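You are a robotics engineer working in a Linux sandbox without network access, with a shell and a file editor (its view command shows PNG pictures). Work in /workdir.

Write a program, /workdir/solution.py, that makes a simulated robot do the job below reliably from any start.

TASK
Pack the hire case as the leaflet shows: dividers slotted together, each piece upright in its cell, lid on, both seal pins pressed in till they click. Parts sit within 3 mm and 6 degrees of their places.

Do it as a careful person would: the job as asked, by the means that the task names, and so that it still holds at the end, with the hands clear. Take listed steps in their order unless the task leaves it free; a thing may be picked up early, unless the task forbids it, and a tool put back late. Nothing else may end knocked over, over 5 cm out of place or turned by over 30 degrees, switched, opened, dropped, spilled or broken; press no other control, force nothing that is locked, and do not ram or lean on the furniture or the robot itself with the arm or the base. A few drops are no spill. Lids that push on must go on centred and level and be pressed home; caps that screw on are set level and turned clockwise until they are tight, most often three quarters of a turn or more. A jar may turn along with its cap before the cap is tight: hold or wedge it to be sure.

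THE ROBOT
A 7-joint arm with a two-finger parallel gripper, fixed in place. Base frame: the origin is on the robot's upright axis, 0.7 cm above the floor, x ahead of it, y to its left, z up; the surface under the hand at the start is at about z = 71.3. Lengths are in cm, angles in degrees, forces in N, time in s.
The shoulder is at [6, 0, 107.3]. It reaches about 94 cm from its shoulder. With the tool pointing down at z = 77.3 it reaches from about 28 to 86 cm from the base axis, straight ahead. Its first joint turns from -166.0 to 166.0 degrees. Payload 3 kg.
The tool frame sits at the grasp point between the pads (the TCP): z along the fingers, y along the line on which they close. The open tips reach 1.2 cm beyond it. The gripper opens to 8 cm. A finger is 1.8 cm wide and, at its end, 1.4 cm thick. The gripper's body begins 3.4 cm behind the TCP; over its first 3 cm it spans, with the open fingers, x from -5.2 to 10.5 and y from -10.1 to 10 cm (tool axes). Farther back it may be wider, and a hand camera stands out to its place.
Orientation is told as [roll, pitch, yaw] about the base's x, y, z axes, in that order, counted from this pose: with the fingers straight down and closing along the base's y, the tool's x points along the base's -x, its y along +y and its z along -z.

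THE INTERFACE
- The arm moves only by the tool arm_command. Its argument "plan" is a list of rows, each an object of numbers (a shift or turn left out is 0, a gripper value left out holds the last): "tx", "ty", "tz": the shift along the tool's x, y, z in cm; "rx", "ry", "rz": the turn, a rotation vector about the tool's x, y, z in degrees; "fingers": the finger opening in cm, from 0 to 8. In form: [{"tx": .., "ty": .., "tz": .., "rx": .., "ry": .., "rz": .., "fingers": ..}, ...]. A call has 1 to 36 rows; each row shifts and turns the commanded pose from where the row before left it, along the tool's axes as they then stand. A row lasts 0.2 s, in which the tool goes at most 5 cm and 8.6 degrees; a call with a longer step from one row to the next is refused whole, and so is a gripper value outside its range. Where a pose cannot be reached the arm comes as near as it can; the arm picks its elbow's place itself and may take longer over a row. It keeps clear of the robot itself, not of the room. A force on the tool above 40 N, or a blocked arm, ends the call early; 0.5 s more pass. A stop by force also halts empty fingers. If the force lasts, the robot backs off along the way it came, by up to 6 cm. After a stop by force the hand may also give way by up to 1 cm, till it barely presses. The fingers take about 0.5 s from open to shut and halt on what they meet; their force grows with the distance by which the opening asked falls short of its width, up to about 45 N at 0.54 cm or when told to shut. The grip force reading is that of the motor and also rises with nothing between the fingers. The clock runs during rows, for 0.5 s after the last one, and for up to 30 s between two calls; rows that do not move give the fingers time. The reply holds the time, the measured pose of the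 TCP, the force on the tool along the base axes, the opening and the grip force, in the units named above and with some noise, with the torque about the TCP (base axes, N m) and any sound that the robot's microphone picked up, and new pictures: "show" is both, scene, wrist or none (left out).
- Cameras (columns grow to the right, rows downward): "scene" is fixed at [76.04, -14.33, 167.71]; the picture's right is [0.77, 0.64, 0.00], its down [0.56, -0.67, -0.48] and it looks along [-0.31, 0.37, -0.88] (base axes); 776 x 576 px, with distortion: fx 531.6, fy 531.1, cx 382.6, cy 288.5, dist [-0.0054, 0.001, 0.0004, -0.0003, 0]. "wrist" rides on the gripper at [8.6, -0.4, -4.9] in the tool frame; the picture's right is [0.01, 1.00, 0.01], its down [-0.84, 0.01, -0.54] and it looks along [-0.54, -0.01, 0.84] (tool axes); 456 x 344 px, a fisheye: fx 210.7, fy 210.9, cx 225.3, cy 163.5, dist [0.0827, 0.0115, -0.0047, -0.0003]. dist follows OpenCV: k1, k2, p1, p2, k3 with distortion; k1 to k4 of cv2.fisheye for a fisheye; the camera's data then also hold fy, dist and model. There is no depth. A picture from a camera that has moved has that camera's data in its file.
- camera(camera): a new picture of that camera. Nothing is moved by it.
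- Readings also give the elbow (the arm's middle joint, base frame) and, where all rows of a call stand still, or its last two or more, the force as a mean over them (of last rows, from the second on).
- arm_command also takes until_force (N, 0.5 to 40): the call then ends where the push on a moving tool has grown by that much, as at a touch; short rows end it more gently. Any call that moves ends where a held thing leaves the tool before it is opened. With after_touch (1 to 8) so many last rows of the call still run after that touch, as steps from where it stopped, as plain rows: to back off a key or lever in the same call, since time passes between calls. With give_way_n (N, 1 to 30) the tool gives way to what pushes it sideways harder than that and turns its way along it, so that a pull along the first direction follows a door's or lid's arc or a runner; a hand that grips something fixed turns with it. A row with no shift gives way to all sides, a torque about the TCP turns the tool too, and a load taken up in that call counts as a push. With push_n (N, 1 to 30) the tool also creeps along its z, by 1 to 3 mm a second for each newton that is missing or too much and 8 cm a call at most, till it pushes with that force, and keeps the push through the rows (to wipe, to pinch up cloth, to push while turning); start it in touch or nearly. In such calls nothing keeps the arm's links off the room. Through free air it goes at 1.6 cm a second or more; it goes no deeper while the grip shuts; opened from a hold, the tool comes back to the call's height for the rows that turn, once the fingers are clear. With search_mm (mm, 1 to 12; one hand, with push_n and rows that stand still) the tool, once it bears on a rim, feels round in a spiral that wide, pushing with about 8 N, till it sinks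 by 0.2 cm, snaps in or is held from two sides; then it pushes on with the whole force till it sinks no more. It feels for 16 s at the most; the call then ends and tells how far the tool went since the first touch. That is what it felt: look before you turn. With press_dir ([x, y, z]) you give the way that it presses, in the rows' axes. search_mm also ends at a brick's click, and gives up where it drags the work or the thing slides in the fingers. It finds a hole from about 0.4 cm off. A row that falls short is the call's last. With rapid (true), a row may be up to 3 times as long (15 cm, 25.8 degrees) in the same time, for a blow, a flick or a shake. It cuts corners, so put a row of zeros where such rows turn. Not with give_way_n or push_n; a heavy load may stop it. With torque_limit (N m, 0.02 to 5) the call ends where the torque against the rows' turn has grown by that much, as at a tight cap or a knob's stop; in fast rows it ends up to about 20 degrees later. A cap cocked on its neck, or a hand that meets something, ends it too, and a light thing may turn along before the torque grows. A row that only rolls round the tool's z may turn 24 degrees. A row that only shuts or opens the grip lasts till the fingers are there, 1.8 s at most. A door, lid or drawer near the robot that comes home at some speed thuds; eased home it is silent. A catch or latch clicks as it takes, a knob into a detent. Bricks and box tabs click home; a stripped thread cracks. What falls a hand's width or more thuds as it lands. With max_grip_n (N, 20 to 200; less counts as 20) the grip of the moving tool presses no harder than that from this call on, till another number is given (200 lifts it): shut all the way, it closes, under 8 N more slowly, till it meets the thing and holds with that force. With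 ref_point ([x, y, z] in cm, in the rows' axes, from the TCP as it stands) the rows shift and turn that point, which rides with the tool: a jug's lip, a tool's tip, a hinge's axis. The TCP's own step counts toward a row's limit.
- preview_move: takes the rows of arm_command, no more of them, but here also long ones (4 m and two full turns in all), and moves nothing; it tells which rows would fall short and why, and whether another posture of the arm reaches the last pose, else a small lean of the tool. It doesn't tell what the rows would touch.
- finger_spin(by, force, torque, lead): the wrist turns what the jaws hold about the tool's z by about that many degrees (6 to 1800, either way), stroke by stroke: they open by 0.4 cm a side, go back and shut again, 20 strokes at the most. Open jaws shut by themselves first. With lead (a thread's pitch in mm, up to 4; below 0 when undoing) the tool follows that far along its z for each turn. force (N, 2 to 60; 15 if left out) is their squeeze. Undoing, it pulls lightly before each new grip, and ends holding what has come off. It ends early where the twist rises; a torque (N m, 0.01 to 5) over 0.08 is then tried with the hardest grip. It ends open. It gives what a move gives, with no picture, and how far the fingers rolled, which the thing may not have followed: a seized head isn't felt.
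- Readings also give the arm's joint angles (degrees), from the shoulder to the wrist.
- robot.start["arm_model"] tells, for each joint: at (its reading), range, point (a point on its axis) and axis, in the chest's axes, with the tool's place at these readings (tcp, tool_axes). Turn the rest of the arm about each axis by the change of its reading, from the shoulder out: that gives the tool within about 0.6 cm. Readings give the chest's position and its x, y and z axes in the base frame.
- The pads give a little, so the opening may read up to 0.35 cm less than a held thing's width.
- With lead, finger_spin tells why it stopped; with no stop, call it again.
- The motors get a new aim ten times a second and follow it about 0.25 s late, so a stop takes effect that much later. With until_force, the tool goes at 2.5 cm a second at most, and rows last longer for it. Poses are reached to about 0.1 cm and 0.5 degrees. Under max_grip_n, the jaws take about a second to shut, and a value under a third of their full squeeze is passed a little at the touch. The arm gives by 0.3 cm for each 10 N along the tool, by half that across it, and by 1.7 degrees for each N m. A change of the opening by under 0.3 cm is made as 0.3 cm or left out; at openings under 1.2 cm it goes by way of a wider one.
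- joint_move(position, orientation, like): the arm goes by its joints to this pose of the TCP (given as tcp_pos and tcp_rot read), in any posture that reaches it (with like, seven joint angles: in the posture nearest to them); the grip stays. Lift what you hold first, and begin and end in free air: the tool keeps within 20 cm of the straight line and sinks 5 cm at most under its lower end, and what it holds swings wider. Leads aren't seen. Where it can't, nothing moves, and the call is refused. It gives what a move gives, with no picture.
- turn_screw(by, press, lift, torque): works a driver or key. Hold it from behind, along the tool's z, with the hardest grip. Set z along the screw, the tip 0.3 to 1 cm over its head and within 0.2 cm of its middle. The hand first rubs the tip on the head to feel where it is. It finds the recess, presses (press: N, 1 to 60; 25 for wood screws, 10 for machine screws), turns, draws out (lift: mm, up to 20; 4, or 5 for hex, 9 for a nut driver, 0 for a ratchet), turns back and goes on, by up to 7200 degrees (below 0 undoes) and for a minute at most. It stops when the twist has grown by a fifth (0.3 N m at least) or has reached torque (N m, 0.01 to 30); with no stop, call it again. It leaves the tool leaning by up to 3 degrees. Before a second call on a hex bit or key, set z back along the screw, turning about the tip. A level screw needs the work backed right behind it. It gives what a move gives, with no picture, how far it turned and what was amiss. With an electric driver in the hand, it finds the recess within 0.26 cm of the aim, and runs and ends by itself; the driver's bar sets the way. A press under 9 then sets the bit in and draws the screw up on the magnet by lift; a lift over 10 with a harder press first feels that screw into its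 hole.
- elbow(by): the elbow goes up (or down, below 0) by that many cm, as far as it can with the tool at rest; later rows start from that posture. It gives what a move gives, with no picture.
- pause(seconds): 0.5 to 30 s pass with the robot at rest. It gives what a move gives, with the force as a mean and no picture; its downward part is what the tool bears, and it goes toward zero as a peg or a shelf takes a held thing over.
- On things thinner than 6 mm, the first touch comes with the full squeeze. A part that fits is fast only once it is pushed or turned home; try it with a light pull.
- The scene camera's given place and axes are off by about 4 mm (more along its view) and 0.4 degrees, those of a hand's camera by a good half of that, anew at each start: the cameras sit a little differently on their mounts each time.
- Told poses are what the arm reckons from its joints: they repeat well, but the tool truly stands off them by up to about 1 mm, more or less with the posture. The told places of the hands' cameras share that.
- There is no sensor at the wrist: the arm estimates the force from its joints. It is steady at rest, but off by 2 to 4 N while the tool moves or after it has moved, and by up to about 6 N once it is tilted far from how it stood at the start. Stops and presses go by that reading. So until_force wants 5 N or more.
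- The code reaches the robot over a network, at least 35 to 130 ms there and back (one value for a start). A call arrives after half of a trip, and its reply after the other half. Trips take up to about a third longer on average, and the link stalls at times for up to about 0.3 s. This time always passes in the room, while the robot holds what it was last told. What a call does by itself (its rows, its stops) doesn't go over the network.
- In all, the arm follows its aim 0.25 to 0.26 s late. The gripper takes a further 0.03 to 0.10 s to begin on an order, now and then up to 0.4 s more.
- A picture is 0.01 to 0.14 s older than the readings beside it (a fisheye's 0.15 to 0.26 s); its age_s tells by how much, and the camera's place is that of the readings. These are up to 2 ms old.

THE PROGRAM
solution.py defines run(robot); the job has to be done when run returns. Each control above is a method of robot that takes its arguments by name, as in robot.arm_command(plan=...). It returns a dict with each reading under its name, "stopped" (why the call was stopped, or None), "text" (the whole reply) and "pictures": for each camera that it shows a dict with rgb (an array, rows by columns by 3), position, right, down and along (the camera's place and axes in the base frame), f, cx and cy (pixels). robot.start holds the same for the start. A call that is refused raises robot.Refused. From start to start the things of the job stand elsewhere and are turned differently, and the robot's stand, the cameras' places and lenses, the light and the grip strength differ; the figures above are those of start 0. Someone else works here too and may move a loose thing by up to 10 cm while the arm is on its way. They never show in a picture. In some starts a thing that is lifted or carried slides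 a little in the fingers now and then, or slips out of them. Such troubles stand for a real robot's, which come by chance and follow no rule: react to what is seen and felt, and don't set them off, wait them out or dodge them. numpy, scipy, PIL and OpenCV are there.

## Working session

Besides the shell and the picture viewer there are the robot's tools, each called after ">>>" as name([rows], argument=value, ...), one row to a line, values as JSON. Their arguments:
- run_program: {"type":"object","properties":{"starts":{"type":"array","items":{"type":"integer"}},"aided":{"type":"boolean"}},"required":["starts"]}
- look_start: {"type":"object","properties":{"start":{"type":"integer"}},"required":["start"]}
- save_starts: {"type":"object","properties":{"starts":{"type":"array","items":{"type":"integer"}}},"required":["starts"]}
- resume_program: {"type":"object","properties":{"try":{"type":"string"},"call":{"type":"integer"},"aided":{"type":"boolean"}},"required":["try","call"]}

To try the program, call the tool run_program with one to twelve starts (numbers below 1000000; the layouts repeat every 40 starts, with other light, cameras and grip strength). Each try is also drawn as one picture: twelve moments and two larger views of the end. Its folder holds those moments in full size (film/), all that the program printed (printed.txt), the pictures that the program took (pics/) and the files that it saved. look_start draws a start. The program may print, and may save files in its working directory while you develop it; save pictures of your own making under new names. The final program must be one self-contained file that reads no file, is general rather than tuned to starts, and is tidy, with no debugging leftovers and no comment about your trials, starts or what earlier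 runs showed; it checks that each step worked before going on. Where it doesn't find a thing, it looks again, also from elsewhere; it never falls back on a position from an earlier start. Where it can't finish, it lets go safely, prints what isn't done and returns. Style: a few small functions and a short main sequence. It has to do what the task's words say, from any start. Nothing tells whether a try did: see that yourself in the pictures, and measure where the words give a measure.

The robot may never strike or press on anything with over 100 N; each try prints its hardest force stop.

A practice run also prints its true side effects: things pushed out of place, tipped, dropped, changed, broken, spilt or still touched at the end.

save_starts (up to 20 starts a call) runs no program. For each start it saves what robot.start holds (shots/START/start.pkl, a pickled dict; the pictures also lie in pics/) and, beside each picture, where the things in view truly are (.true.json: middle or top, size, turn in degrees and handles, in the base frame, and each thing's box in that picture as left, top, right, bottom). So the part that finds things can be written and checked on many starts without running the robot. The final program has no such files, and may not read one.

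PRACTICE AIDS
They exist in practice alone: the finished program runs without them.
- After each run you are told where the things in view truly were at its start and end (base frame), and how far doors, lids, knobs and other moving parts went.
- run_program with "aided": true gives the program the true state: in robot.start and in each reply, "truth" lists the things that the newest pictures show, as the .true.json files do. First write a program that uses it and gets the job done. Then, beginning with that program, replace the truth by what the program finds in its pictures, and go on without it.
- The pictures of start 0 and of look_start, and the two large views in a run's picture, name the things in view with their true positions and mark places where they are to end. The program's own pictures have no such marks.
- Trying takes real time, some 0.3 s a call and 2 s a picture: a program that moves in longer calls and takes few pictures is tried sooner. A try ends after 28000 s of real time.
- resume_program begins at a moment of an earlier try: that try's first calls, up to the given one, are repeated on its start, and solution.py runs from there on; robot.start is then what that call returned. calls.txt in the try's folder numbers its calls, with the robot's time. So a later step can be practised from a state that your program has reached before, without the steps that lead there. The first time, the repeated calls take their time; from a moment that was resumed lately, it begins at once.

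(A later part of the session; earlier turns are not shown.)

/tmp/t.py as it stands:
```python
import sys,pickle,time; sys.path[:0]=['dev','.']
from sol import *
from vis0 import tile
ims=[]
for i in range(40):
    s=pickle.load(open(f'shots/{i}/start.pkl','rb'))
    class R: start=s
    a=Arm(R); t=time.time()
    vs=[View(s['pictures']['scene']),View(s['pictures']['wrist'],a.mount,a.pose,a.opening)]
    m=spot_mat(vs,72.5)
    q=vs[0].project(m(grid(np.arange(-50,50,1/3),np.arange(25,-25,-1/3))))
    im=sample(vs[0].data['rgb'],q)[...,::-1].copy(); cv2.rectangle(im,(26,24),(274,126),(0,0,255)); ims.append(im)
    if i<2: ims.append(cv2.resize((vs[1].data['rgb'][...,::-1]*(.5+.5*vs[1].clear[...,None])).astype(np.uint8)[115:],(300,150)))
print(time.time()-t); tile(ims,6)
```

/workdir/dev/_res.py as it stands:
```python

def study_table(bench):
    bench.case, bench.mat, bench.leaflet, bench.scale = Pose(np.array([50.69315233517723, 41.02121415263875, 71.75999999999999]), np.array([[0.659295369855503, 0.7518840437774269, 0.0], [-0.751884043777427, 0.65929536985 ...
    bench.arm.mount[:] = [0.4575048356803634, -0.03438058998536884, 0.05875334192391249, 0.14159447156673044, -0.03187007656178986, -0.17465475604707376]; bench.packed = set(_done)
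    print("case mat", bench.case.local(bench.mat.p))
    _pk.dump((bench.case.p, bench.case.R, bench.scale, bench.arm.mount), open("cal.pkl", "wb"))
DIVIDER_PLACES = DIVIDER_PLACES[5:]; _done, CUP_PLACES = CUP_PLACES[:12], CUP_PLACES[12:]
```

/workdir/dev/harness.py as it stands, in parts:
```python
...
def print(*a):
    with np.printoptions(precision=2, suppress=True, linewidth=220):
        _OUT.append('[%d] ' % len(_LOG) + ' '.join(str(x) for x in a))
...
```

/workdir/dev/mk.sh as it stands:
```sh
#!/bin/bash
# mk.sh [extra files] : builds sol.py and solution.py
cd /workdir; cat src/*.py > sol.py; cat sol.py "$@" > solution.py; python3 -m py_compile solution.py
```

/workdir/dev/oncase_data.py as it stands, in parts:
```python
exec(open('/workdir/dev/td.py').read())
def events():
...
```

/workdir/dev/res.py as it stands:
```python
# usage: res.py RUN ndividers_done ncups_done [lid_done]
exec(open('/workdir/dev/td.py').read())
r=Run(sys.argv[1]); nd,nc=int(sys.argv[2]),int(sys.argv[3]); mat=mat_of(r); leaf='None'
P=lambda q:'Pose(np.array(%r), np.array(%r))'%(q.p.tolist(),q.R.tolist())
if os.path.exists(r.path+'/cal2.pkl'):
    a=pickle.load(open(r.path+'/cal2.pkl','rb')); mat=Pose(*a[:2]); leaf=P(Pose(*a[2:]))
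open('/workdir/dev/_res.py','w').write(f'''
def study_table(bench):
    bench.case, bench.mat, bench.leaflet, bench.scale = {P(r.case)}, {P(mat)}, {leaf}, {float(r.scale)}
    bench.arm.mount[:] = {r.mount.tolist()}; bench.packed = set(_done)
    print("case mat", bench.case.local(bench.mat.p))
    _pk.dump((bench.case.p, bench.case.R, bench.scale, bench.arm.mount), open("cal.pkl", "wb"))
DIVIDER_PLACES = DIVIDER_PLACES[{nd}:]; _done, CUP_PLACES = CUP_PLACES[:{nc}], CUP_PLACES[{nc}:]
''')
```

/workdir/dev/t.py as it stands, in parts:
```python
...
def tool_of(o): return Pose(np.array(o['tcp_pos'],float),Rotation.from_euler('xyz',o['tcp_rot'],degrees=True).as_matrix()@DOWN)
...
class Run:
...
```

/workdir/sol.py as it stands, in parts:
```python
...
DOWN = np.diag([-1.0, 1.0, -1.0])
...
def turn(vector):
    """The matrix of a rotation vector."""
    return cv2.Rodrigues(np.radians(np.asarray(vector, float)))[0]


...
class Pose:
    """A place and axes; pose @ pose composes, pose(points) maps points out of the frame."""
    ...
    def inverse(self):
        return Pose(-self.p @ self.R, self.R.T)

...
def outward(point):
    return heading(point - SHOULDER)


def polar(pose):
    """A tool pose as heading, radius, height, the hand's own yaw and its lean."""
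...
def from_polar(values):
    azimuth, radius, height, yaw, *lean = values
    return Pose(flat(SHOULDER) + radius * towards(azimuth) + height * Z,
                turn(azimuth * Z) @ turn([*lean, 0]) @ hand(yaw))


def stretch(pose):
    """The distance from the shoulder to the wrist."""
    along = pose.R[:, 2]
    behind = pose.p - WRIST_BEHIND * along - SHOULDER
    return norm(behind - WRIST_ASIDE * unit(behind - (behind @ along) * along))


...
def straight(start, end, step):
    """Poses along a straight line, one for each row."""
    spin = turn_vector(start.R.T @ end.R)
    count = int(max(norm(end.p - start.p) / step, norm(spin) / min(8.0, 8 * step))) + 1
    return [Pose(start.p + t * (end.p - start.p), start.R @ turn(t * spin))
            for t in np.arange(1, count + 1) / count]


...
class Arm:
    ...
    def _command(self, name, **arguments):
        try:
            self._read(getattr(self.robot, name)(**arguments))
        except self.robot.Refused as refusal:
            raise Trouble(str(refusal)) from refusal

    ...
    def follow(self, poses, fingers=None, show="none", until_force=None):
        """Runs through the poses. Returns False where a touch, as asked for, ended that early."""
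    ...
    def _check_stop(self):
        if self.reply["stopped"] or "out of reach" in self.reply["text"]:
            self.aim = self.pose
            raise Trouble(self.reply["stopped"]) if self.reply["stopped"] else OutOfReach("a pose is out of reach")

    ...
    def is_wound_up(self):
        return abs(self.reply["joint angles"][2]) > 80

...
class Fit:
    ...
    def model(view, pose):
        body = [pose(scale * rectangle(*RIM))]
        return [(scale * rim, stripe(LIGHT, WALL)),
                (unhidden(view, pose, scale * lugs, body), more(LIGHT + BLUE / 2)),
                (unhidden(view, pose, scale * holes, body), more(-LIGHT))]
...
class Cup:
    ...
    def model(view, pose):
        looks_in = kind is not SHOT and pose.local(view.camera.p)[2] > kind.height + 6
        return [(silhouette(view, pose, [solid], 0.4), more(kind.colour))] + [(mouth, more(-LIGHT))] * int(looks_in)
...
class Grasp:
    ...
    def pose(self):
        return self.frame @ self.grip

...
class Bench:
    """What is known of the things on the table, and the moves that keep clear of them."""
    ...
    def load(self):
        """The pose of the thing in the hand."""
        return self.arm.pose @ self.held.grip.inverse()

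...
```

```bash
cd /workdir; p(){ awk -v a=$2 -v b=$3 '{n=substr($1,2)+0; if(n>=a&&n<=b) print}' runs/047_start$1/out.txt | cut -c1-170; echo; }; p 119 455 468; p 119 535 608; p 81 584 598; p 81 700 712; cat > /tmp/v.py <<'EOF'
exec(open('/workdir/dev/td.py').read())
r=Run('047_start119')
for i in list(range(461,467))+list(range(578,608)):
    n,kw,o,st=r.L[i]
    if 'tcp_pos' in o: print(i,n[:4],len(kw.get('plan',[])),'/'.join(st.split('/')[-5:-1]),polar(tool_of(o)).round(),np.round(o['joint angles']),(o['stopped'] or '')[:30],'OOR' if 'out of reach' in o['text'] else '')
    else: print(i,n,'/'.join(st.split('/')[-4:-1]),o['text'][:150].replace('\n',' '))
EOF
python3 /tmp/v.py | cut -c1-230
```

```text
[455]   perched [-8.95 -5.28  5.42] 49 0.79 0.63
[458] pin [  4.71 -18.82   0.95] -89 90 0.86
[460] pin [-13.62 -17.79   0.99] 95 90 0.8
[462] sauce pot [-6.7  -5.32  3.44] 49 grasp [52. 70.  0. -3.] 1.0 relook [-0.08  0.  ] 0.61
[466] TROUBLE the hand has no room

[535] DROP sauce pot 7.6 -5.3
[537] TROUBLE let go for practice
[539]   seen [0.68 0.62] 0.27 0.52
[549]   examined sauce pot [13.1  -0.19] 90 0.35 [(0, 38, 0.13), (87, -3, 0.34)]
[549] cups [('sa', 31.4, -1.8, 0, 0.7), ('sa', 20.7, -22.0, 12, 0.64)]
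[555] cups [('sa', 31.4, -1.9, 0, 0.74), ('sa', 20.6, -22.0, 12, 0.66)]
[556]   seen [0.65 0.64] 0.28 0.53
[557]   track [-0.09 -0.06  0.  ] -0.02 0.57
[557]   seen [0.35 0.63] 0.25 0.48
[558]   seen [-0.92  0.51] 0.84 0.85
[561] pin [  4.84 -18.82   0.99] -89 90 0.87
[563] pin [-13.5  -17.89   0.99] 94 90 0.8
[565] sauce pot [ 7.98 -5.43  0.4 ] 0 grasp [ 50. 123.   0.  -0.] 1.0 relook [-0.07 -0.02] 0.44
[574]   down [0.01 0.02 0.03] [0.09 0.05 0.19] 4.2
[577]   seen [ 0.05 -0.08] 0.93 0.96
[579] sauce pot [31.47 -1.79  0.  ] 0 grasp [59. 50.  0. -0.] 2.6 relook [-0.11  0.03] 0.82
[588]   down [ 0.06  0.04 -0.05] [ 0.07 -0.12  0.07] 4.46
[591]   track [-0.06 -0.01  0.  ] 0.13 0.58
[591]   seen [0.05 0.07] 0.96 0.89
[593] sauce pot [ 20.67 -21.98  -0.3 ] 12 grasp [ 35.  50.   6. -11.] 2.6 relook [0.01 0.12] 0.65
[597]   drawn in [-1.08  2.97  0.6 ]
[599] TROUBLE a pose is out of reach
[606] TROUBLE it found no way there; nothing moved

[584]   perched [-8.77  5.5   5.29] 48 0.69 0.72
[587] pin [-29.28 -21.78   0.55] 37 82 0.8
[590] pin [ 16.44 -14.49   0.96] 90 90 0.93
[592] votive glass [-6.55  5.42  3.28] 48 grasp [73. 81.  3.  6.] 1.0 relook [0.01 0.03] 0.77
[596] TROUBLE the hand has no room

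[704]   down [-0.07 -0.08  0.  ] [-0.2   0.    0.21] 4.24
[707]   seen [0.03 0.04] 0.9 0.73
[709] shot glass [26.08 -1.61  0.  ] 0 grasp [68. 73.  0. -0.] 2.6 relook [-0.02  0.07] 0.61
[711] TROUBLE something is in the hand's way

461 arm_ 12 pick_cup/look_from/go/follow [68. 52. 86. 70.  1. -3.] [106.  18. -35. 135.  22.  29. -86.]  
462 arm_ 10 reach/lower/feel/follow [68. 52. 82. 70.  1. -3.] [101.  25. -29. 134.  31.  24. -93.]  
463 arm_ 7 reach/lower/feel/follow [68. 52. 80. 70.  1. -3.] [ 99.  28. -26. 133.  34.  22. -94.]  
464 arm_ 10 take/close/close_on/grip [68. 52. 80. 70.  0. -3.] [ 99.  28. -26. 133.  34.  22. -94.]  
465 preview_move take_cup/put_aside/choose every row is in reach
466 arm_ 4 persist/let_go/release/grip [68. 52. 80. 70.  0. -3.] [ 99.  28. -26. 133.  34.  22. -94.]  
578 arm_ 12 pick_cup/look_from/go/follow [25. 59. 85. 50.  0.  0.] [ 70.  37. -46. 116.  40.  44. -76.]  
579 arm_ 12 reach/lower/feel/follow [25. 59. 79. 50.  0.  0.] [ 65.  43. -40. 114.  44.  39. -78.]  
580 arm_ 7 reach/lower/feel/follow [25. 59. 77. 50.  0.  0.] [ 64.  46. -39. 113.  47.  38. -80.]  
581 arm_ 12 take/close/close_on/grip [25. 59. 77. 50.  0.  0.] [ 64.  46. -39. 113.  47.  38. -80.]  
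582 arm_ 7 take_cup/lift/feel/follow [25. 59. 80. 50.  0.  0.] [ 66.  42. -41. 114.  44.  40. -78.]  
583 preview_move bring_cup/diagonal/choose every row is in reach
584 arm_ 14 bring_cup/bring_cup/go/follow [67. 51. 85. 29.  0. -0.] [113.  22. -44. 135.  29.  32. -50.]  
585 arm_ 10 set_down/lower/feel/follow [67. 51. 80. 29.  0. -0.] [107.  29. -35. 133.  37.  28. -55.]  
586 arm_ 7 set_down/lower/feel/follow [67. 51. 78. 29.  0. -0.] [105.  32. -33. 132.  41.  26. -58.]  
587 arm_ 9 set_down/sink/feel/follow [67. 51. 78. 29.  0. -0.] [104.  33. -32. 131.  41.  26. -58.] stopped in row 6: the force on 
588 arm_ 4 bring_cup/bring_cup/release/grip [67. 51. 78. 29.  0. -0.] [104.  32. -32. 131.  41.  26. -58.]  
589 arm_ 5 bring_cup/release/shift/follow [67. 51. 81. 29.  0. -0.] [108.  28. -36. 133.  36.  28. -55.]  
590 arm_ 10 look_at/look_from/go/follow [ 70.  55.  86.  27. -12.  25.] [112.  42. -44. 104.  16.  72. -36.]  
591 preview_move take_cup/choose_cup/choose every row is in reach
592 arm_ 16 pick_cup/look_from/go/follow [ 25.  36.  85.  50.   6. -11.] [ 94.  -9. -80. 170. -24.   3. -37.]  
593 arm_ 12 reach/lower/feel/follow [ 25.  36.  79.  50.   6. -11.] [ 163.  -20. -131.  162.   56.  -13. -102.]  
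594 arm_ 7 reach/lower/feel/follow [ 25.  36.  77.  49.   5. -11.] [ 163.  -27. -132.  161.   53.  -18. -102.]  
595 arm_ 12 take/close/close_on/grip [ 25.  36.  77.  49.   5. -11.] [ 163.  -27. -132.  161.   53.  -18. -102.]  
596 preview_move pick_cup/draw_in/choose every row is in reach
597 arm_ 3 pick_cup/draw_in/feel/follow [ 25.  36.  78.  49.   5. -11.] [ 164.  -22. -131.  162.   55.  -14. -102.]  
598 arm_ 9 pick_cup/draw_in/feel/follow [28. 38. 78. 47.  2. -4.] [ 164.  -40. -125.  137.  111.  -33. -160.]  OOR
599 arm_ 3 let_go/put_back/go/follow [28. 38. 79. 47.  2. -3.] [ 164.  -38. -125.  136.  116.  -33. -165.]  OOR
600 arm_ 15 put_back/go/unwind/follow [28. 38. 86. 47.  2. -4.] [ 164.  -24. -127.  132.  146.  -33. -194.]  OOR
601 arm_ 12 put_back/go/unwind/follow [28. 38. 88. 47.  2. -4.] [ 163.  -21. -128.  132.  152.  -32. -200.]  OOR
602 arm_ 12 put_back/go/unwind/follow [28. 38. 88. 47.  2. -4.] [ 164.  -19. -130.  132.  157.  -33. -204.]  OOR
603 arm_ 11 put_back/go/unwind/follow [28. 37. 90. 47.  3. -6.] [ 164.  -16. -131.  132.  162.  -33. -209.]  OOR
604 arm_ 11 put_back/go/unwind/follow [28. 37. 90. 47.  2. -6.] [ 163.  -16. -131.  132.  162.  -33. -209.]  OOR
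605 arm_ 11 put_back/go/unwind/follow [28. 37. 90. 47.  2. -6.] [ 163.  -15. -130.  133.  162.  -33. -209.]  OOR
606 arm_ 4 let_go/put_back/go/follow [28. 37. 90. 47.  2. -6.] [ 164.  -16. -130.  132.  161.  -32. -208.]  OOR
607 arm_ 11 put_back/go/unwind/follow [28. 37. 90. 47.  2. -6.] [ 163.  -15. -130.  132.  162.  -33. -209.]  OOR
```

```bash
cd /workdir && cat > /tmp/v.py <<'EOF'
exec(open('/workdir/dev/td.py').read())
first=True; n=0; allq=[]
for p in sorted(glob.glob('/workdir/runs/0[34]*')):
    if not os.path.exists(p+'/log.pkl') or int(p.split('/')[-1][:3])<36: continue
    L=pickle.load(open(p+'/log.pkl','rb')); n+=1
    if first and 'arm_model' in L[0][2]: print(L[0][2]['arm_model']['range']); first=False
    Q=[(i,np.array(l[2]['joint angles']),l) for i,l in enumerate(L) if 'joint angles' in l[2]]
    allq+=[q for _,q,_ in Q]
    for (i0,q0,l0),(i,q,l) in zip(Q,Q[1:]):
        if abs(q[2])>70>=abs(q0[2]):
            T=tool_of(l[2]); print(p[-12:],i,'/'.join(l[3].split('/')[-5:-2])[-34:],polar(T).round(),'st %.0f'%stretch(T),q0[[2]].round(),q.round())
allq=np.array(allq); print(n,len(allq),np.percentile(abs(allq[:,2]),[50,80,90,95,99]),np.percentile(allq[:,5],[0.1,1,5]))
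EOF
python3 /tmp/v.py | cut -c1-200
```

```text
[[-164.0, 164.0], [-99.0, 99.0], [-164.0, 164.0], [6.0, 174.0], [-164.0, 164.0], [-33.0, 179.0], [-209.0, 119.0]]
/036_start59 539 examine_cup/look_at/look_from [ 49.  25.  88. 179.   1.  15.] st 22 [-45.] [ 106.  -51.  -72.  168.  -52.   66. -141.]
/036_start59 558 examine_cup/look_at/look_from [ 48.  32.  87. 150.  -2.  -3.] st 23 [-70.] [ 109.  -36.  -75.  166.  -64.   40. -106.]
/036_start59 700 examine_cup/look_at/look_from [ 47.  25.  88. 151.   8.  13.] st 22 [-56.] [ 102.  -58.  -77.  169.  -55.   66. -115.]
/036_start59 703 examine_cup/look_at/look_from [ 50.  32.  87. 149.  -2.  -2.] st 23 [-62.] [ 112.  -37.  -76.  166.  -65.   41. -105.]
/036_start59 719 examine_cup/look_at/look_from [ 48.  32.  87. 149.  -1.  -3.] st 23 [-52.] [ 105.  -30.  -70.  167.  -57.   34. -110.]
/036_start59 722 examine_cup/look_at/look_from [ 42.  33.  87. 149.  -2.  -3.] st 23 [-53.] [ 100.  -30.  -71.  166.  -58.   35. -109.]
/036_start59 745 survey_cups/look_at/look_from [48. 39. 91.  1. -0. 24.] st 40 [-50.] [123.   7. -74. 141.   6.  62.  -6.]
/036_start59 753 examine_cup/look_at/look_from [ 47.  25.  88. 151.   7.  13.] st 22 [-60.] [ 103.  -60.  -78.  168.  -57.   68. -114.]
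/036_start59 756 examine_cup/look_at/look_from [ 50.  32.  87. 150.  -1.  -3.] st 23 [-65.] [ 111.  -36.  -76.  166.  -64.   40. -106.]
/036_start59 762 examine_cup/look_at/look_from [ 49.  32.  87. 150.  -1.  -2.] st 23 [-69.] [ 110.  -36.  -76.  166.  -64.   41. -106.]
/036_start66 190 examine_cup/look_at/look_from [ -4.  42.  89. -61.   3.   1.] st 33 [-40.] [ 90.  22. -90. 150.  42.  39.  30.]
/036_start73 21 examine_cup/look_at/look_from [  8.  40.  88. 151.  -1.  -3.] st 30 [-63.] [  82.  -18.  -81.  156.  -40.   31. -122.]
/036_start73 413 examine_cup/look_at/look_from [  3.  49.  90. -33.  -5.  -3.] st 39 [-22.] [ 86.  35. -79. 139.  48.  41.   2.]
/036_start75 155 look_along/look_at/look_from [34. 46. 88.  4.  0. -4.] st 36 [-59.] [114.  24. -75. 144.  44.  33. -36.]
/036_start75 482 examine_cup/look_at/look_from [ 23.  28.  86. -63.  12.   6.] st 22 [-38.] [ 138.   34. -107.  168.   63.   52.   13.]
/036_start75 607 survey_cups/look_at/look_from [46. 37. 91.  1. -0. 24.] st 38 [64.] [-30.  -5.  76. 144.   5.  61.  -4.]
/036_start75 670 examine_cup/look_at/look_from [-25.  58.  88. -32. -12. -20.] st 44 [-55.] [ 52.  63. -74. 126.  80.  39. -12.]
/036_start75 672 examine_cup/look_at/look_from [-25.  59.  88. 148.  -5.  -8.] st 47 [-70.] [  46.   62.  -76.  120.   73.   57. -189.]
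/036_start75 676 examine_cup/look_at/look_from [-27.  54.  87. -30.   1.   3.] st 46 [-63.] [ 46.  72. -84. 121.  77.  78. -15.]
/036_start75 719 examine_cup/look_at/look_from [-29.  58.  88. -31.  -8. -13.] st 45 [-36.] [ 46.  59. -75. 124.  74.  47. -11.]
/036_start75 773 examine_cup/look_at/look_from [-25.  58.  88. -32. -12. -20.] st 43 [-36.] [ 51.  60. -72. 126.  78.  37. -12.]
/036_start75 776 examine_cup/look_at/look_from [-25.  59.  88. 148.  -5.  -8.] st 47 [-68.] [  45.   57.  -73.  120.   68.   52. -187.]
/036_start75 780 examine_cup/look_at/look_from [ 23.  28.  86. -63.  12.   6.] st 22 [-62.] [130.  61. -96. 166.  78.  76.   5.]
/036_start75 831 examine_cup/look_at/look_from [-27.  54.  87. -30.   2.   2.] st 46 [-38.] [ 43.  58. -76. 122.  66.  66. -11.]
/036_start75 835 examine_cup/look_at/look_from [ 24.  28.  86. -63.  12.   6.] st 22 [-68.] [131.  56. -97. 166.  76.  72.   6.]
038_start115 317 reach/lower/feel [21. 28. 80. 10.  2.  1.] st 21 [-40.] [-80. -12. 118. 169.  66.  14. -57.]
038_start115 507 look_at/look_from/go [59. 38. 90. -1.  0. 24.] st 39 [52.] [-22.   7.  80. 142.  -7.  61.   6.]
038_start115 509 look_at/look_from/go [ 61.  33.  83.  95. -14.  -1.] st 24 [64.] [-13. -12.  82. 168.  -9.  14. -78.]
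/038_start40 528 pick_pin/look_from/go [ 27.  37.  81.  37.   7. -10.] st 26 [-43.] [ 156.  -11. -132.  166.    6.   -2.  -48.]
/038_start42 305 look_at/look_from/go [37. 52. 88.  3.  0. -4.] st 42 [-60.] [109.  38. -71. 132.  56.  44. -41.]
/038_start42 312 look_at/look_from/go [37. 52. 88.  3.  0. -4.] st 42 [-62.] [110.  40. -72. 132.  58.  46. -42.]
/038_start42 320 look_at/look_from/go [37. 52. 88.  3.  0. -4.] st 42 [-63.] [112.  43. -74. 132.  60.  48. -43.]
/038_start42 327 look_at/look_from/go [37. 52. 88.  3.  0. -4.] st 42 [-65.] [112.  45. -75. 132.  63.  50. -44.]
/038_start42 334 look_at/look_from/go [37. 52. 88.  3.  1. -4.] st 42 [-66.] [113.  49. -77. 131.  66.  53. -46.]
/038_start42 341 look_at/look_from/go [37. 52. 88.  3.  0. -4.] st 42 [-68.] [114.  52. -78. 131.  68.  56. -47.]
/038_start42 348 look_at/look_from/go [37. 54. 98. -1.  0. 24.] st 56 [-70.] [ 99.  56. -82. 102.  45.  97. -32.]
/038_start79 381 pick_cup/look_from/go [ 25.  36.  85.  50.   5. -11.] st 24 [-41.] [ 94.  -8. -80. 169. -24.   3. -37.]
/038_start79 473 look_at/look_from/go [ 56.  35.  83.  96. -14.  -1.] st 27 [-60.] [129.   5. -72. 163. -33.  18. -63.]
/040_start42 72 look_at/look_from/go [36. 46. 88.  4.  0. -4.] st 36 [-55.] [112.  16. -72. 146.  33.  28. -27.]
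041_start134 485 persist/bring_pin/go [ 47.  55.  86. -95. -40.   3.] st 49 [-48.] [127.  77. -75. 118.  43.  56.  79.]
041_start134 499 look_at/look_from/go [39. 42. 91. -0. -0. 24.] st 43 [-64.] [118.  37. -81. 132.  35.  73. -28.]
/041_start83 440 look_at/look_from/go [  4.  48.  88. -60.   3.   1.] st 40 [-53.] [ 85.  50. -81. 135.  66.  60.  16.]
/041_start95 444 look_at/look_from/go [52. 40. 91. -1.  0. 24.] st 41 [-55.] [130.  16. -78. 137.  16.  65. -12.]
/041_start96 383 look_at/look_from/go [45. 43. 91.  1. -0. 24.] st 44 [-54.] [116.  24. -72. 131.  22.  69. -19.]
/041_start96 500 persist/bring_pin/go [ 52.  56.  87. -86. -40.  -3.] st 48 [-47.] [130.  67. -71. 121.  33.  44.  78.]
/041_start98 117 look_at/look_from/go [ 44.  37.  87. -43.  16.  17.] st 35 [-68.] [121.  17. -80. 147.  37.  57.   9.]
/041_start98 131 look_at/look_from/go [ 38.  42.  87. -36.  14.  19.] st 41 [-64.] [105.  32. -71. 135.  45.  68.  -1.]
/041_start98 330 reach/lower/feel [-19.  28.  80.  19.  -1.   2.] st 21 [-5.] [-99. -36. 105. 167.  82.  35. -72.]
/041_start98 560 pick_pin/look_from/go [ -5.  37.  82.  11.   4. -24.] st 23 [-43.] [  84.   31.  -71.  158.  122.   27. -104.]
/041_start98 573 put_aside/let_go/go [-44.  47.  87. -29. -12. -21.] st 32 [-54.] [ 43.  40. -70. 146.  81.  18. -22.]
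042_start100 290 pick_cup/look_from/go [10. 37. 85. 50.  5. -8.] st 26 [-46.] [ 122.    4. -105.  164.   43.   12.  -84.]
042_start102 280 let_go/put_back/go [ 54.  48.  85. 168. -11. -53.] st 31 [44.] [ -32.   53.   72.  152. -155.   54.  -62.]
042_start102 286 put_aside/let_go/go [ 54.  48.  88. 169. -11. -53.] st 30 [58.] [ -25.   26.   74.  150. -151.   40.  -41.]
042_start102 595 persist/bring_pin/go [ 47.  63.  86. -94. -40.   3.] st 57 [-43.] [113.  72. -70. 101.  31.  58.  86.]
042_start104 256 persist/bring_cup/go [ 2. 49. 85. 51. -0.  0.] st 40 [-69.] [ 120.  -27. -121.  137.  -42.   36.  -22.]
042_start106 88 look_at/look_from/go [33. 48. 89. 14.  1. -4.] st 38 [-60.] [110.  23. -74. 141.  42.  36. -43.]
042_start106 344 pick_cup/look_from/go [21. 40. 87. 38.  0.  0.] st 31 [-55.] [121.   8. -96. 157.  20.  26. -52.]
042_start106 375 look_at/look_from/go [41. 37. 92.  0. -0. 24.] st 38 [-52.] [114.  -7. -74. 144.  -6.  63.   5.]
042_start106 469 persist/bring_pin/go [ 52.  50.  88. -95. -40.   4.] st 45 [-51.] [134.  53. -71. 130.  16.  45.  96.]
042_start106 497 let_go/put_back/go [ -1.  51.  86. 108.  -2.  -0.] st 42 [-30.] [ 112.  -35. -115.  132.  -53.   44.  -71.]
042_start107 470 persist/bring_pin/go [ 55.  52.  88. -91. -39.   5.] st 47 [-43.] [136.  57. -72. 126.  21.  50.  88.]
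042_start107 513 persist/bring_pin/go [ 25.  57.  87. 115.  36.  17.] st 56 [62.] [-46.  83.  80. 103. -45.  79. -93.]
042_start107 518 bring_pin/release/shift [ 25.  57.  82. 115.  36.  17.] st 56 [70.] [-43.  80.  72. 102. -41.  72. -99.]
042_start107 525 let_go/go [ 26.  57.  88. 115.  -0.   0.] st 48 [67.] [-41.  53.  73. 119. -62.  60. -76.]
042_start109 572 persist/bring_pin/go [ 47.  59.  88. -93. -39.   6.] st 54 [-43.] [119.  69. -72. 109.  30.  59.  83.]
/045_start82 209 pick_cup/look_from/go [13. 33. 85. 32.  0.  0.] st 24 [-69.] [ 136.   17. -112.  167.   41.   25.  -60.]
/045_start82 284 look_at/look_from/go [ 35.  49.  95. -59.   9.   5.] st 43 [-58.] [113.  24. -82. 131.  38.  58.  30.]
046_start114 463 look_at/look_from/go [ -3.  66.  89. -60.  -6.  -4.] st 56 [-33.] [ 55.  63. -72. 101.  62.  63.  28.]
046_start114 473 look_at/look_from/go [ 42.  48.  88. -61.   2.   1.] st 40 [-52.] [122.  47. -80. 135.  62.  58.  18.]
046_start114 490 look_at/look_from/go [ -5.  67.  89. -31.  -7. -13.] st 54 [-40.] [ 57.  68. -74. 104.  73.  55.  -5.]
046_start114 493 look_at/look_from/go [ -5.  66.  89. 149.  -0.  -1.] st 57 [-69.] [  49.   63.  -71.   97.   64.   69. -182.]
046_start114 512 look_at/look_from/go [56. 53. 92. -1.  0. 24.] st 53 [-54.] [117.  51. -72. 108.  42.  86. -29.]
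046_start114 515 look_at/look_from/go [ 52.  48.  84. -19.   5.  13.] st 44 [-63.] [120.  50. -71. 127.  58.  68. -21.]
046_start114 628 look_at/look_from/go [ 22.  57.  88. -60.   3.   1.] st 49 [-59.] [ 86.  52. -72. 117.  61.  63.  22.]
046_start114 631 look_at/look_from/go [ 25.  57.  88. -94. -14.   1.] st 49 [-44.] [ 98.  67. -78. 117.  61.  62.  61.]
046_start114 692 look_at/look_from/go [53. 52. 91. -1.  0. 24.] st 52 [-66.] [116.  52. -75. 111.  44.  86. -31.]
046_start114 698 look_at/look_from/go [ 22.  57.  88. -60.   3.   1.] st 49 [-62.] [ 89.  60. -77. 117.  68.  70.  19.]
046_start114 701 look_at/look_from/go [ 25.  57.  88. -94. -14.   1.] st 49 [-58.] [100.  75. -82. 116.  67.  69.  59.]
046_start119 410 look_at/look_from/go [ 56.  55.  94. 150.  -5.  -9.] st 44 [52.] [ -13.   25.   71.  130.  -46.   41. -118.]
046_start119 416 persist/let_go/go [ 81.  41.  87.  96. -14.  -2.] st 32 [58.] [  9.   5.  72. 152. -38.  30. -62.]
046_start119 442 look_at/look_from/go [ 56.  55.  94. 150.  -5.  -9.] st 44 [52.] [ -15.   27.   73.  129.  -48.   43. -116.]
046_start119 447 look_at/look_from/go [ 56.  35.  83.  96. -14.  -1.] st 26 [62.] [-43.  -4. 100. 163. -33.  18. -63.]
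/046_start80 378 pick_cup/look_from/go [ 80.  45.  85. -37. -19. -26.] st 30 [-12.] [  -7.   66.   82.  151. -117.   74.  110.]
/046_start80 391 put_aside/let_go/go [ 81.  44.  87.  83. -60.   7.] st 42 [62.] [ 34.  54.  72. 129. -82. 114. -13.]
/046_start80 674 pick_cup/look_from/go [ 81.  43.  85.  -8.  -4. -31.] st 26 [-9.] [ 163.  -58. -101.  156. -123.   47.   85.]
/046_start80 694 look_at/look_from/go [61. 36. 87. 45. -2.  2.] st 28 [-69.] [134. -31. -81. 159. -53.  42.  -6.]
/046_start80 795 look_at/look_from/go [ 57.  51.  88. -61.   2.   2.] st 43 [-32.] [128.  40. -72. 131.  55.  52.  23.]
/046_start80 798 look_at/look_from/go [-21.  57.  88. -31.  -8. -13.] st 44 [-42.] [ 54.  55. -73. 126.  70.  43. -10.]
/046_start80 802 look_at/look_from/go [-20.  54.  87. -31.   2.   3.] st 46 [-68.] [ 53.  68. -81. 122.  74.  74. -14.]
/046_start80 847 look_at/look_from/go [ 46.  39.  86. 145. -16. -23.] st 24 [-53.] [ 139.   21.  -80.  168.    3.  -10. -132.]
/046_start80 909 reach/lower/feel [49. 27. 79. 26. -7.  3.] st 21 [40.] [-55. -11. 119. 174.  27.   7. -37.]
/046_start82 209 pick_cup/look_from/go [13. 32. 85. 32.  0. -0.] st 24 [-70.] [ 136.   17. -112.  167.   40.   24.  -59.]
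/046_start82 261 look_at/look_from/go [47. 37. 91.  1. -0. 24.] st 38 [-52.] [124.  -6. -77. 144.  -6.  62.   4.]
/046_start82 354 look_at/look_from/go [  1.  47.  87. -96. -14.   1.] st 39 [-30.] [ 82.  33. -73. 140.  30.  37.  80.]
/046_start82 404 look_at/look_from/go [  83.   44.   89. -100.  -23.    5.] st 38 [18.] [164.  13. -74. 144. -15.  41. 118.]
/046_start82 412 look_at/look_from/go [  83.   44.   89. -103.  -23.    5.] st 38 [11.] [ -6. -26.  98. 145.   5.  41. 107.]
/046_start82 569 look_at/look_from/go [-20.  60.  92. -29.   7.  14.] st 57 [-63.] [ 34.  60. -75.  98.  58.  89.  -6.]
/046_start82 605 look_at/look_from/go [ 28.  32.  88. 149.  -1.  -3.] st 22 [-59.] [  86.  -37.  -73.  167.  -63.   42. -106.]
/046_start82 616 look_at/look_from/go [ 44.  39.  87. 140. -18. -21.] st 24 [-56.] [ 143.   23.  -84.  168.   10.   -6. -131.]
/046_start82 748 look_at/look_from/go [71. 35. 90.  1. -1. 24.] st 36 [54.] [-12. -26.  85. 146.  27.  65. -23.]
/046_start82 827 look_at/look_from/go [71. 35. 91.  1. -0. 24.] st 36 [48.] [ -9. -18.  82. 146.  19.  63. -16.]
/046_start82 899 look_at/look_from/go [71. 35. 90.  1. -1. 24.] st 36 [39.] [ -1.  -9.  74. 147.   9.  60.  -8.]
/046_start82 911 look_at/look_from/go [47. 37. 91.  1. -0. 24.] st 38 [68.] [-48.  16.  94. 143. -16.  63.  13.]
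/046_start87 392 look_at/look_from/go [ 32.  37.  87. -61.   3.   1.] st 29 [-41.] [139.  21. -99. 158.  44.  35.  28.]
/046_start87 431 look_at/look_from/go [ 32.  37.  87. -60.   3.   2.] st 29 [-60.] [133.  42. -92. 155.  64.  51.  15.]
/046_start87 458 look_at/look_from/go [ 42.  44.  86. 142. -17. -22.] st 29 [-45.] [ 122.   23.  -72.  160.   -8.   -6. -122.]
/046_start87 462 look_at/look_from/go [ 51.  45.  86. 125. -23. -16.] st 32 [-50.] [ 134.   28.  -72.  154.    2.    6. -111.]
/046_start87 464 look_at/look_from/go [53. 46. 90.  0. -0. 24.] st 47 [-68.] [122.  37. -72. 124.  33.  74. -26.]
/046_start87 467 look_at/look_from/go [ 63.  34.  83. -18.   4.  13.] st 31 [-63.] [147.  22. -78. 155.  41.  43. -14.]
047_start119 592 pick_cup/look_from/go [ 25.  36.  85.  50.   6. -11.] st 23 [-44.] [ 94.  -9. -80. 170. -24.   3. -37.]
75 36674 [16.  31.3 40.9 49.4 69.8] [-32.9   0.7  15.9]
```

```bash
cd /workdir && sed -n 590,600p runs/047_start119/calls.txt | cut -c1-110; python3 dev/res.py 047_start119 5 11; cat > dev/try_unwind.py <<'EOF'


def run(robot):
    bench = Bench(robot); study_table(bench); arm = bench.arm
    import pickle
    L = _CALLS
    for kw in L:
        arm._command("arm_command", **kw)
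    arm.aim = arm.pose
    print(arm.reply["joint angles"], polar(arm.pose))
    def attempt(name, pose, like):
        angles = Rotation.from_matrix(pose.R @ DOWN).as_euler("xyz", degrees=True)
        try:
            arm._command("joint_move", position=pose.p.tolist(), orientation=angles.tolist(), **({"like": [float(v) for v in like]} if like is not None else {}))
            print(name, "OK", arm.reply["joint angles"], polar(arm.pose), arm.reply["stopped"], arm.opening); return True
        except Trouble as e:
            print(name, e); return False
    for rnd in range(3):
        az, rad, h, yaw = polar(arm.pose)[:4]
        opts = [("open", from_polar([outward(bench.mat.p), 42, bench.mat.p[2] + 35, 0, 0, 0]))]
        opts += [("r%d h%d y%d" % (r, hh, y), from_polar([az, r, bench.mat.p[2] + hh, y, 0, 0])) for y in (yaw, 0, 90, 180) for r, hh in ((42, 35), (55, 35), (50, 25))]
        if any(attempt(n, p, [outward(p.p), 0, 0, 110, 0, 70, 0]) for n, p in opts) and abs(arm.reply["joint angles"][2]) < 40:
            break
        any(attempt(n + " free", p, None) for n, p in opts)
EOF
python3 - <<'EOF'
import pickle
L=pickle.load(open('/workdir/runs/047_start119/log.pkl','rb'))
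open('/workdir/dev/_calls.py','w').write('\n_CALLS = %r\n'%[l[1] for l in L[593:606] if l[0]=='arm_command'])
EOF
dev/mk.sh dev/_res.py dev/_calls.py dev/try_unwind.py dev/harness.py
```

```text
590 1642.5 s arm_command
591 1642.9 s preview_move
592 1646.6 s arm_command
593 1649.6 s arm_command
594 1651.6 s arm_command
595 1654.7 s arm_command
596 1655.0 s preview_move
597 1656.1 s arm_command
598 1658.1 s arm_command
599 1658.9 s arm_command
600 1660.2 s arm_command
```

>>> resume_program(try="047_start119", call=592, aided=true)

```text
start 119: the program ran to its end; ended at 1669 s after 90 calls; force stops 0; side effects: hc pot1 is still touched; picture: runs/048_start119/film.png
truly, at the start (base frame, cm): long divider middle [5.5, 55.8, 73.8], turned 141.0 degrees; long divider middle [7.1, 57.8, 73.8], turned 141.0 degrees; short divider middle [0.6, 49.8, 73.8], turned 141.0 degrees; short divider middle [2.2, 51.8, 73.8], turned 141.0 degrees; short divider middle [3.9, 53.8, 73.8], turned 141.0 degrees; shot glass middle [67.3, 6.2, 74.3], turned 66.0 degrees; shot glass middle [31.6, 21.4, 74.7], turned 118.0 degrees; shot glass middle [70.9, 36.9, 74.6], turned -40.0 degrees; shot glass middle [77.2, 31.4, 74.6], turned 154.0 degrees; votive glass middle [69.2, 19.6, 74.2], turned 19.0 degrees; votive glass middle [30.2, 34.2, 74.8], turned 126.0 degrees; votive glass middle [50.2, 14.8, 74.8], turned 77.0 degrees; votive glass middle [60.7, 44.1, 74.6], turned 4.0 degrees; sauce pot middle [59.8, 25.0, 74.7], turned -22.0 degrees; sauce pot middle [38.5, 15.5, 74.4], turned -125.0 degrees; sauce pot middle [61.9, 30.6, 74.7], turned 114.0 degrees
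truly, at the end (base frame, cm): long divider middle [38.3, 48.3, 74.2], turned 141.0 degrees; long divider middle [34.5, 43.8, 74.2], turned 141.0 degrees; short divider middle [31.8, 49.8, 74.2], turned 49.0 degrees; short divider middle [41.0, 42.3, 74.2], turned 49.0 degrees; short divider middle [36.4, 46.0, 74.2], turned 49.0 degrees; shot glass middle [35.0, 39.6, 75.3], turned -168.0 degrees; shot glass middle [30.4, 43.3, 75.3], turned 123.0 degrees; shot glass middle [37.8, 52.6, 75.3], turned -18.0 degrees; shot glass middle [42.5, 48.9, 75.3], turned 168.0 degrees; votive glass middle [29.5, 51.7, 75.2], turned 56.0 degrees; votive glass middle [43.4, 40.4, 75.2], turned 153.0 degrees; votive glass middle [34.2, 47.8, 75.2], turned 114.0 degrees; votive glass middle [38.8, 44.2, 75.2], turned -12.0 degrees; sauce pot middle [25.8, 46.9, 75.1], turned 0.0 degrees; sauce pot middle [38.9, 17.5, 87.6], turned -127.0 degrees; sauce pot middle [33.1, 56.2, 75.1], turned 135.0 degrees
cpu 0 calls 13 pics 1
```

```bash
cd /workdir && cut -c1-200 runs/048*/out.txt | head -50
```

```text
[1] case mat [-2.9  -4.44  0.  ]
[13] [162.6, -15.0, -129.9, 132.4, 162.5, -33.0, -209.3] [28.18 37.23 90.12 46.49  2.35 -5.8 ]
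[13] open it found no way there; nothing moved
[13] r42 h35 y46 it found no way there; nothing moved
[13] r55 h35 y46 it found no way there; nothing moved
[13] r50 h25 y46 it found no way there; nothing moved
[13] r42 h35 y0 it found no way there; nothing moved
[13] r55 h35 y0 it found no way there; nothing moved
[13] r50 h25 y0 it found no way there; nothing moved
[13] r42 h35 y90 it found no way there; nothing moved
[13] r55 h35 y90 it found no way there; nothing moved
[13] r50 h25 y90 it found no way there; nothing moved
[13] r42 h35 y180 it found no way there; nothing moved
[13] r55 h35 y180 it found no way there; nothing moved
[13] r50 h25 y180 it found no way there; nothing moved
[13] open free it found no way there; nothing moved
[13] r42 h35 y46 free it found no way there; nothing moved
[13] r55 h35 y46 free it found no way there; nothing moved
[13] r50 h25 y46 free it found no way there; nothing moved
[13] r42 h35 y0 free it found no way there; nothing moved
[13] r55 h35 y0 free it found no way there; nothing moved
[13] r50 h25 y0 free it found no way there; nothing moved
[13] r42 h35 y90 free it found no way there; nothing moved
[13] r55 h35 y90 free it found no way there; nothing moved
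[13] r50 h25 y90 free it found no way there; nothing moved
[13] r42 h35 y180 free it found no way there; nothing moved
[13] r55 h35 y180 free it found no way there; nothing moved
[13] r50 h25 y180 free it found no way there; nothing moved
[13] open it found no way there; nothing moved
[13] r42 h35 y46 it found no way there; nothing moved
[13] r55 h35 y46 it found no way there; nothing moved
[13] r50 h25 y46 it found no way there; nothing moved
[13] r42 h35 y0 it found no way there; nothing moved
[13] r55 h35 y0 it found no way there; nothing moved
[13] r50 h25 y0 it found no way there; nothing moved
[13] r42 h35 y90 it found no way there; nothing moved
[13] r55 h35 y90 it found no way there; nothing moved
[13] r50 h25 y90 it found no way there; nothing moved
[13] r42 h35 y180 it found no way there; nothing moved
[13] r55 h35 y180 it found no way there; nothing moved
[13] r50 h25 y180 it found no way there; nothing moved
[13] open free it found no way there; nothing moved
[13] r42 h35 y46 free it found no way there; nothing moved
[13] r55 h35 y46 free it found no way there; nothing moved
[13] r50 h25 y46 free it found no way there; nothing moved
[13] r42 h35 y0 free it found no way there; nothing moved
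[13] r55 h35 y0 free it found no way there; nothing moved
[13] r50 h25 y0 free it found no way there; nothing moved
[13] r42 h35 y90 free it found no way there; nothing moved
[13] r55 h35 y90 free it found no way there; nothing moved
```

```bash
cd /workdir && python3 - <<'EOF'
s=open('/workdir/dev/try_unwind.py').read()
s=s[:s.index("    for rnd in range(3):")]+'''    model = _MODEL
    def fk(angles):
        pose = Pose(np.array(robot.start["chest position"]))
        for point, axis, at, angle in zip(model["point"], model["axis"], model["at"], angles):
            R = turn(np.multiply(axis, angle - at)); pose = pose @ Pose(point - R @ point, R)
        return pose
    goal = from_polar([outward(bench.mat.p), 42, bench.mat.p[2] + 35, 0, 0, 0]); usual = np.array([outward(goal.p), 0, 0, 110, 0, 70, 0])
    for dq in ([0,0,0,0,0,0,15], [0,0,0,0,0,10,0], [0,0,0,0,-10,0,0], [-10,0,0,0,0,0,0], [0,0,0,0,0,20,0], [0,0,0,-20,0,0,0], [0,0,0,0,0,20,0], [0,0,0,-20,0,0,0]):
        q = np.array(arm.reply["joint angles"]); arm.aim = arm.pose
        with suppress(OutOfReach):
            arm.follow(straight(arm.pose, fk(q + dq) @ fk(q).inverse() @ arm.pose, 2))
        print(dq, arm.reply["joint angles"], polar(arm.pose).round())
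        if attempt("open", goal, usual): break
'''
open('/workdir/dev/try_unwind.py','w').write(s)
import pickle
L=pickle.load(open('/workdir/runs/047_start119/log.pkl','rb'))
open('/workdir/dev/_calls.py','a').write('_MODEL = %r\n'%L[0][2]['arm_model'])
print(L[598][2]['text'][:700])
EOF
dev/mk.sh dev/_res.py dev/_calls.py dev/try_unwind.py dev/harness.py
```

```text
clock: 1658.1
tcp_pos: [39.39, 17.81, 78.39]
tcp_rot: [-1.6, -3.8, 75.2]
ft_force: [0.2, -1.6, -3.2]
wrist_torque: [0.09, -0.15, -0.06]
width: 4.18
grasp_force: 27.1
joint angles: [163.8, -39.8, -124.7, 137.3, 110.9, -32.6, -160.0]
elbow: [30.8, -0.09, 128.59]
out of reach, approached as far as the arm can: row 7 (row 7: joint 1, 6 at its end (1 is at the shoulder); short by 0.5 cm and 1.0 degrees)
joints allow a turn about the tool's z of: [280.0, -50.0]
chest position: [-0.01, -0.01, 107.29]
chest axes: [[1.0, 0.0, 0.0], [0.0, 1.0, 0.0], [0.0, 0.0, 1.0]]
```

>>> resume_program(try="047_start119", call=592, aided=true)

```text
start 119: the program ran to its end; ended at 1680 s after 26 calls; force stops 0; side effects: hc pot1 is still touched; picture: runs/049_start119/film.png
truly, at the start (base frame, cm): long divider middle [5.5, 55.8, 73.8], turned 141.0 degrees; long divider middle [7.1, 57.8, 73.8], turned 141.0 degrees; short divider middle [0.6, 49.8, 73.8], turned 141.0 degrees; short divider middle [2.2, 51.8, 73.8], turned 141.0 degrees; short divider middle [3.9, 53.8, 73.8], turned 141.0 degrees; shot glass middle [67.3, 6.2, 74.3], turned 66.0 degrees; shot glass middle [31.6, 21.4, 74.7], turned 118.0 degrees; shot glass middle [70.9, 36.9, 74.6], turned -40.0 degrees; shot glass middle [77.2, 31.4, 74.6], turned 154.0 degrees; votive glass middle [69.2, 19.6, 74.2], turned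 19.0 degrees; votive glass middle [30.2, 34.2, 74.8], turned 126.0 degrees; votive glass middle [50.2, 14.8, 74.8], turned 77.0 degrees; votive glass middle [60.7, 44.1, 74.6], turned 4.0 degrees; sauce pot middle [59.8, 25.0, 74.7], turned -22.0 degrees; sauce pot middle [38.5, 15.5, 74.4], turned -125.0 degrees; sauce pot middle [61.9, 30.6, 74.7], turned 114.0 degrees
truly, at the end (base frame, cm): long divider middle [38.3, 48.3, 74.2], turned 141.0 degrees; long divider middle [34.5, 43.8, 74.2], turned 141.0 degrees; short divider middle [31.8, 49.8, 74.2], turned 49.0 degrees; short divider middle [41.0, 42.3, 74.2], turned 49.0 degrees; short divider middle [36.4, 46.0, 74.2], turned 49.0 degrees; shot glass middle [35.0, 39.6, 75.3], turned -168.0 degrees; shot glass middle [30.4, 43.3, 75.3], turned 123.0 degrees; shot glass middle [37.8, 52.6, 75.3], turned -18.0 degrees; shot glass middle [42.5, 48.9, 75.3], turned 168.0 degrees; votive glass middle [29.5, 51.7, 75.2], turned 56.0 degrees; votive glass middle [43.4, 40.4, 75.2], turned 153.0 degrees; votive glass middle [34.2, 47.8, 75.2], turned 114.0 degrees; votive glass middle [38.8, 44.2, 75.2], turned -12.0 degrees; sauce pot middle [25.8, 46.9, 75.1], turned 0.0 degrees; sauce pot middle [26.6, 36.4, 104.3], turned -141.0 degrees; sauce pot middle [33.1, 56.2, 75.1], turned 135.0 degrees
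cpu 0 calls 21 pics 1
```

```bash
cd /workdir && cut -c1-200 runs/049*/out.txt | head -30
```

```text
[1] case mat [-2.9  -4.44  0.  ]
[13] [162.3, -15.3, -129.6, 132.4, 162.0, -33.0, -208.8] [28.12 37.32 90.09 46.45  2.35 -5.81]
[14] [0, 0, 0, 0, 0, 0, 15] [161.0, -15.4, -128.4, 132.5, 161.9, -32.9, -194.1] [28. 37. 90. 32.  3. -6.]
[14] open it found no way there; nothing moved
[15] [0, 0, 0, 0, 0, 10, 0] [156.4, -16.6, -122.3, 133.3, 155.9, -23.0, -187.8] [ 30.  41.  89.  30.   5. -16.]
[15] open it found no way there; nothing moved
[16] [0, 0, 0, 0, -10, 0, 0] [154.2, -17.7, -119.0, 134.0, 141.6, -23.8, -183.1] [ 26.  42.  90.  42.   2. -17.]
[16] open it found no way there; nothing moved
[17] [-10, 0, 0, 0, 0, 0, 0] [139.9, -19.9, -113.5, 135.0, 135.7, -25.0, -177.5] [ 16.  42.  90.  42.   3. -17.]
[17] open it found no way there; nothing moved
[18] [0, 0, 0, 0, 0, 20, 0] [141.7, -17.9, -114.7, 136.1, 132.5, -3.8, -172.7] [ 23.  48.  90.  38.  13. -33.]
[18] open it found no way there; nothing moved
[19] [0, 0, 0, -20, 0, 0, 0] [141.1, -18.7, -113.7, 116.2, 129.5, -4.3, -170.0] [ 20.  62. 104.  37.  14. -52.]
[19] open it found no way there; nothing moved
[20] [0, 0, 0, 0, 0, 20, 0] [138.1, -21.1, -110.1, 115.7, 131.4, 14.2, -173.9] [ 24.  66. 108.  38.  26. -67.]
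[21] open OK [47.6, -22.7, 12.1, 142.1, 5.1, 59.9, -4.2] [ 60.45  41.99 106.99   0.05  -0.2   -0.3 ] None 4.18
cpu 0 calls 21 pics 1
```

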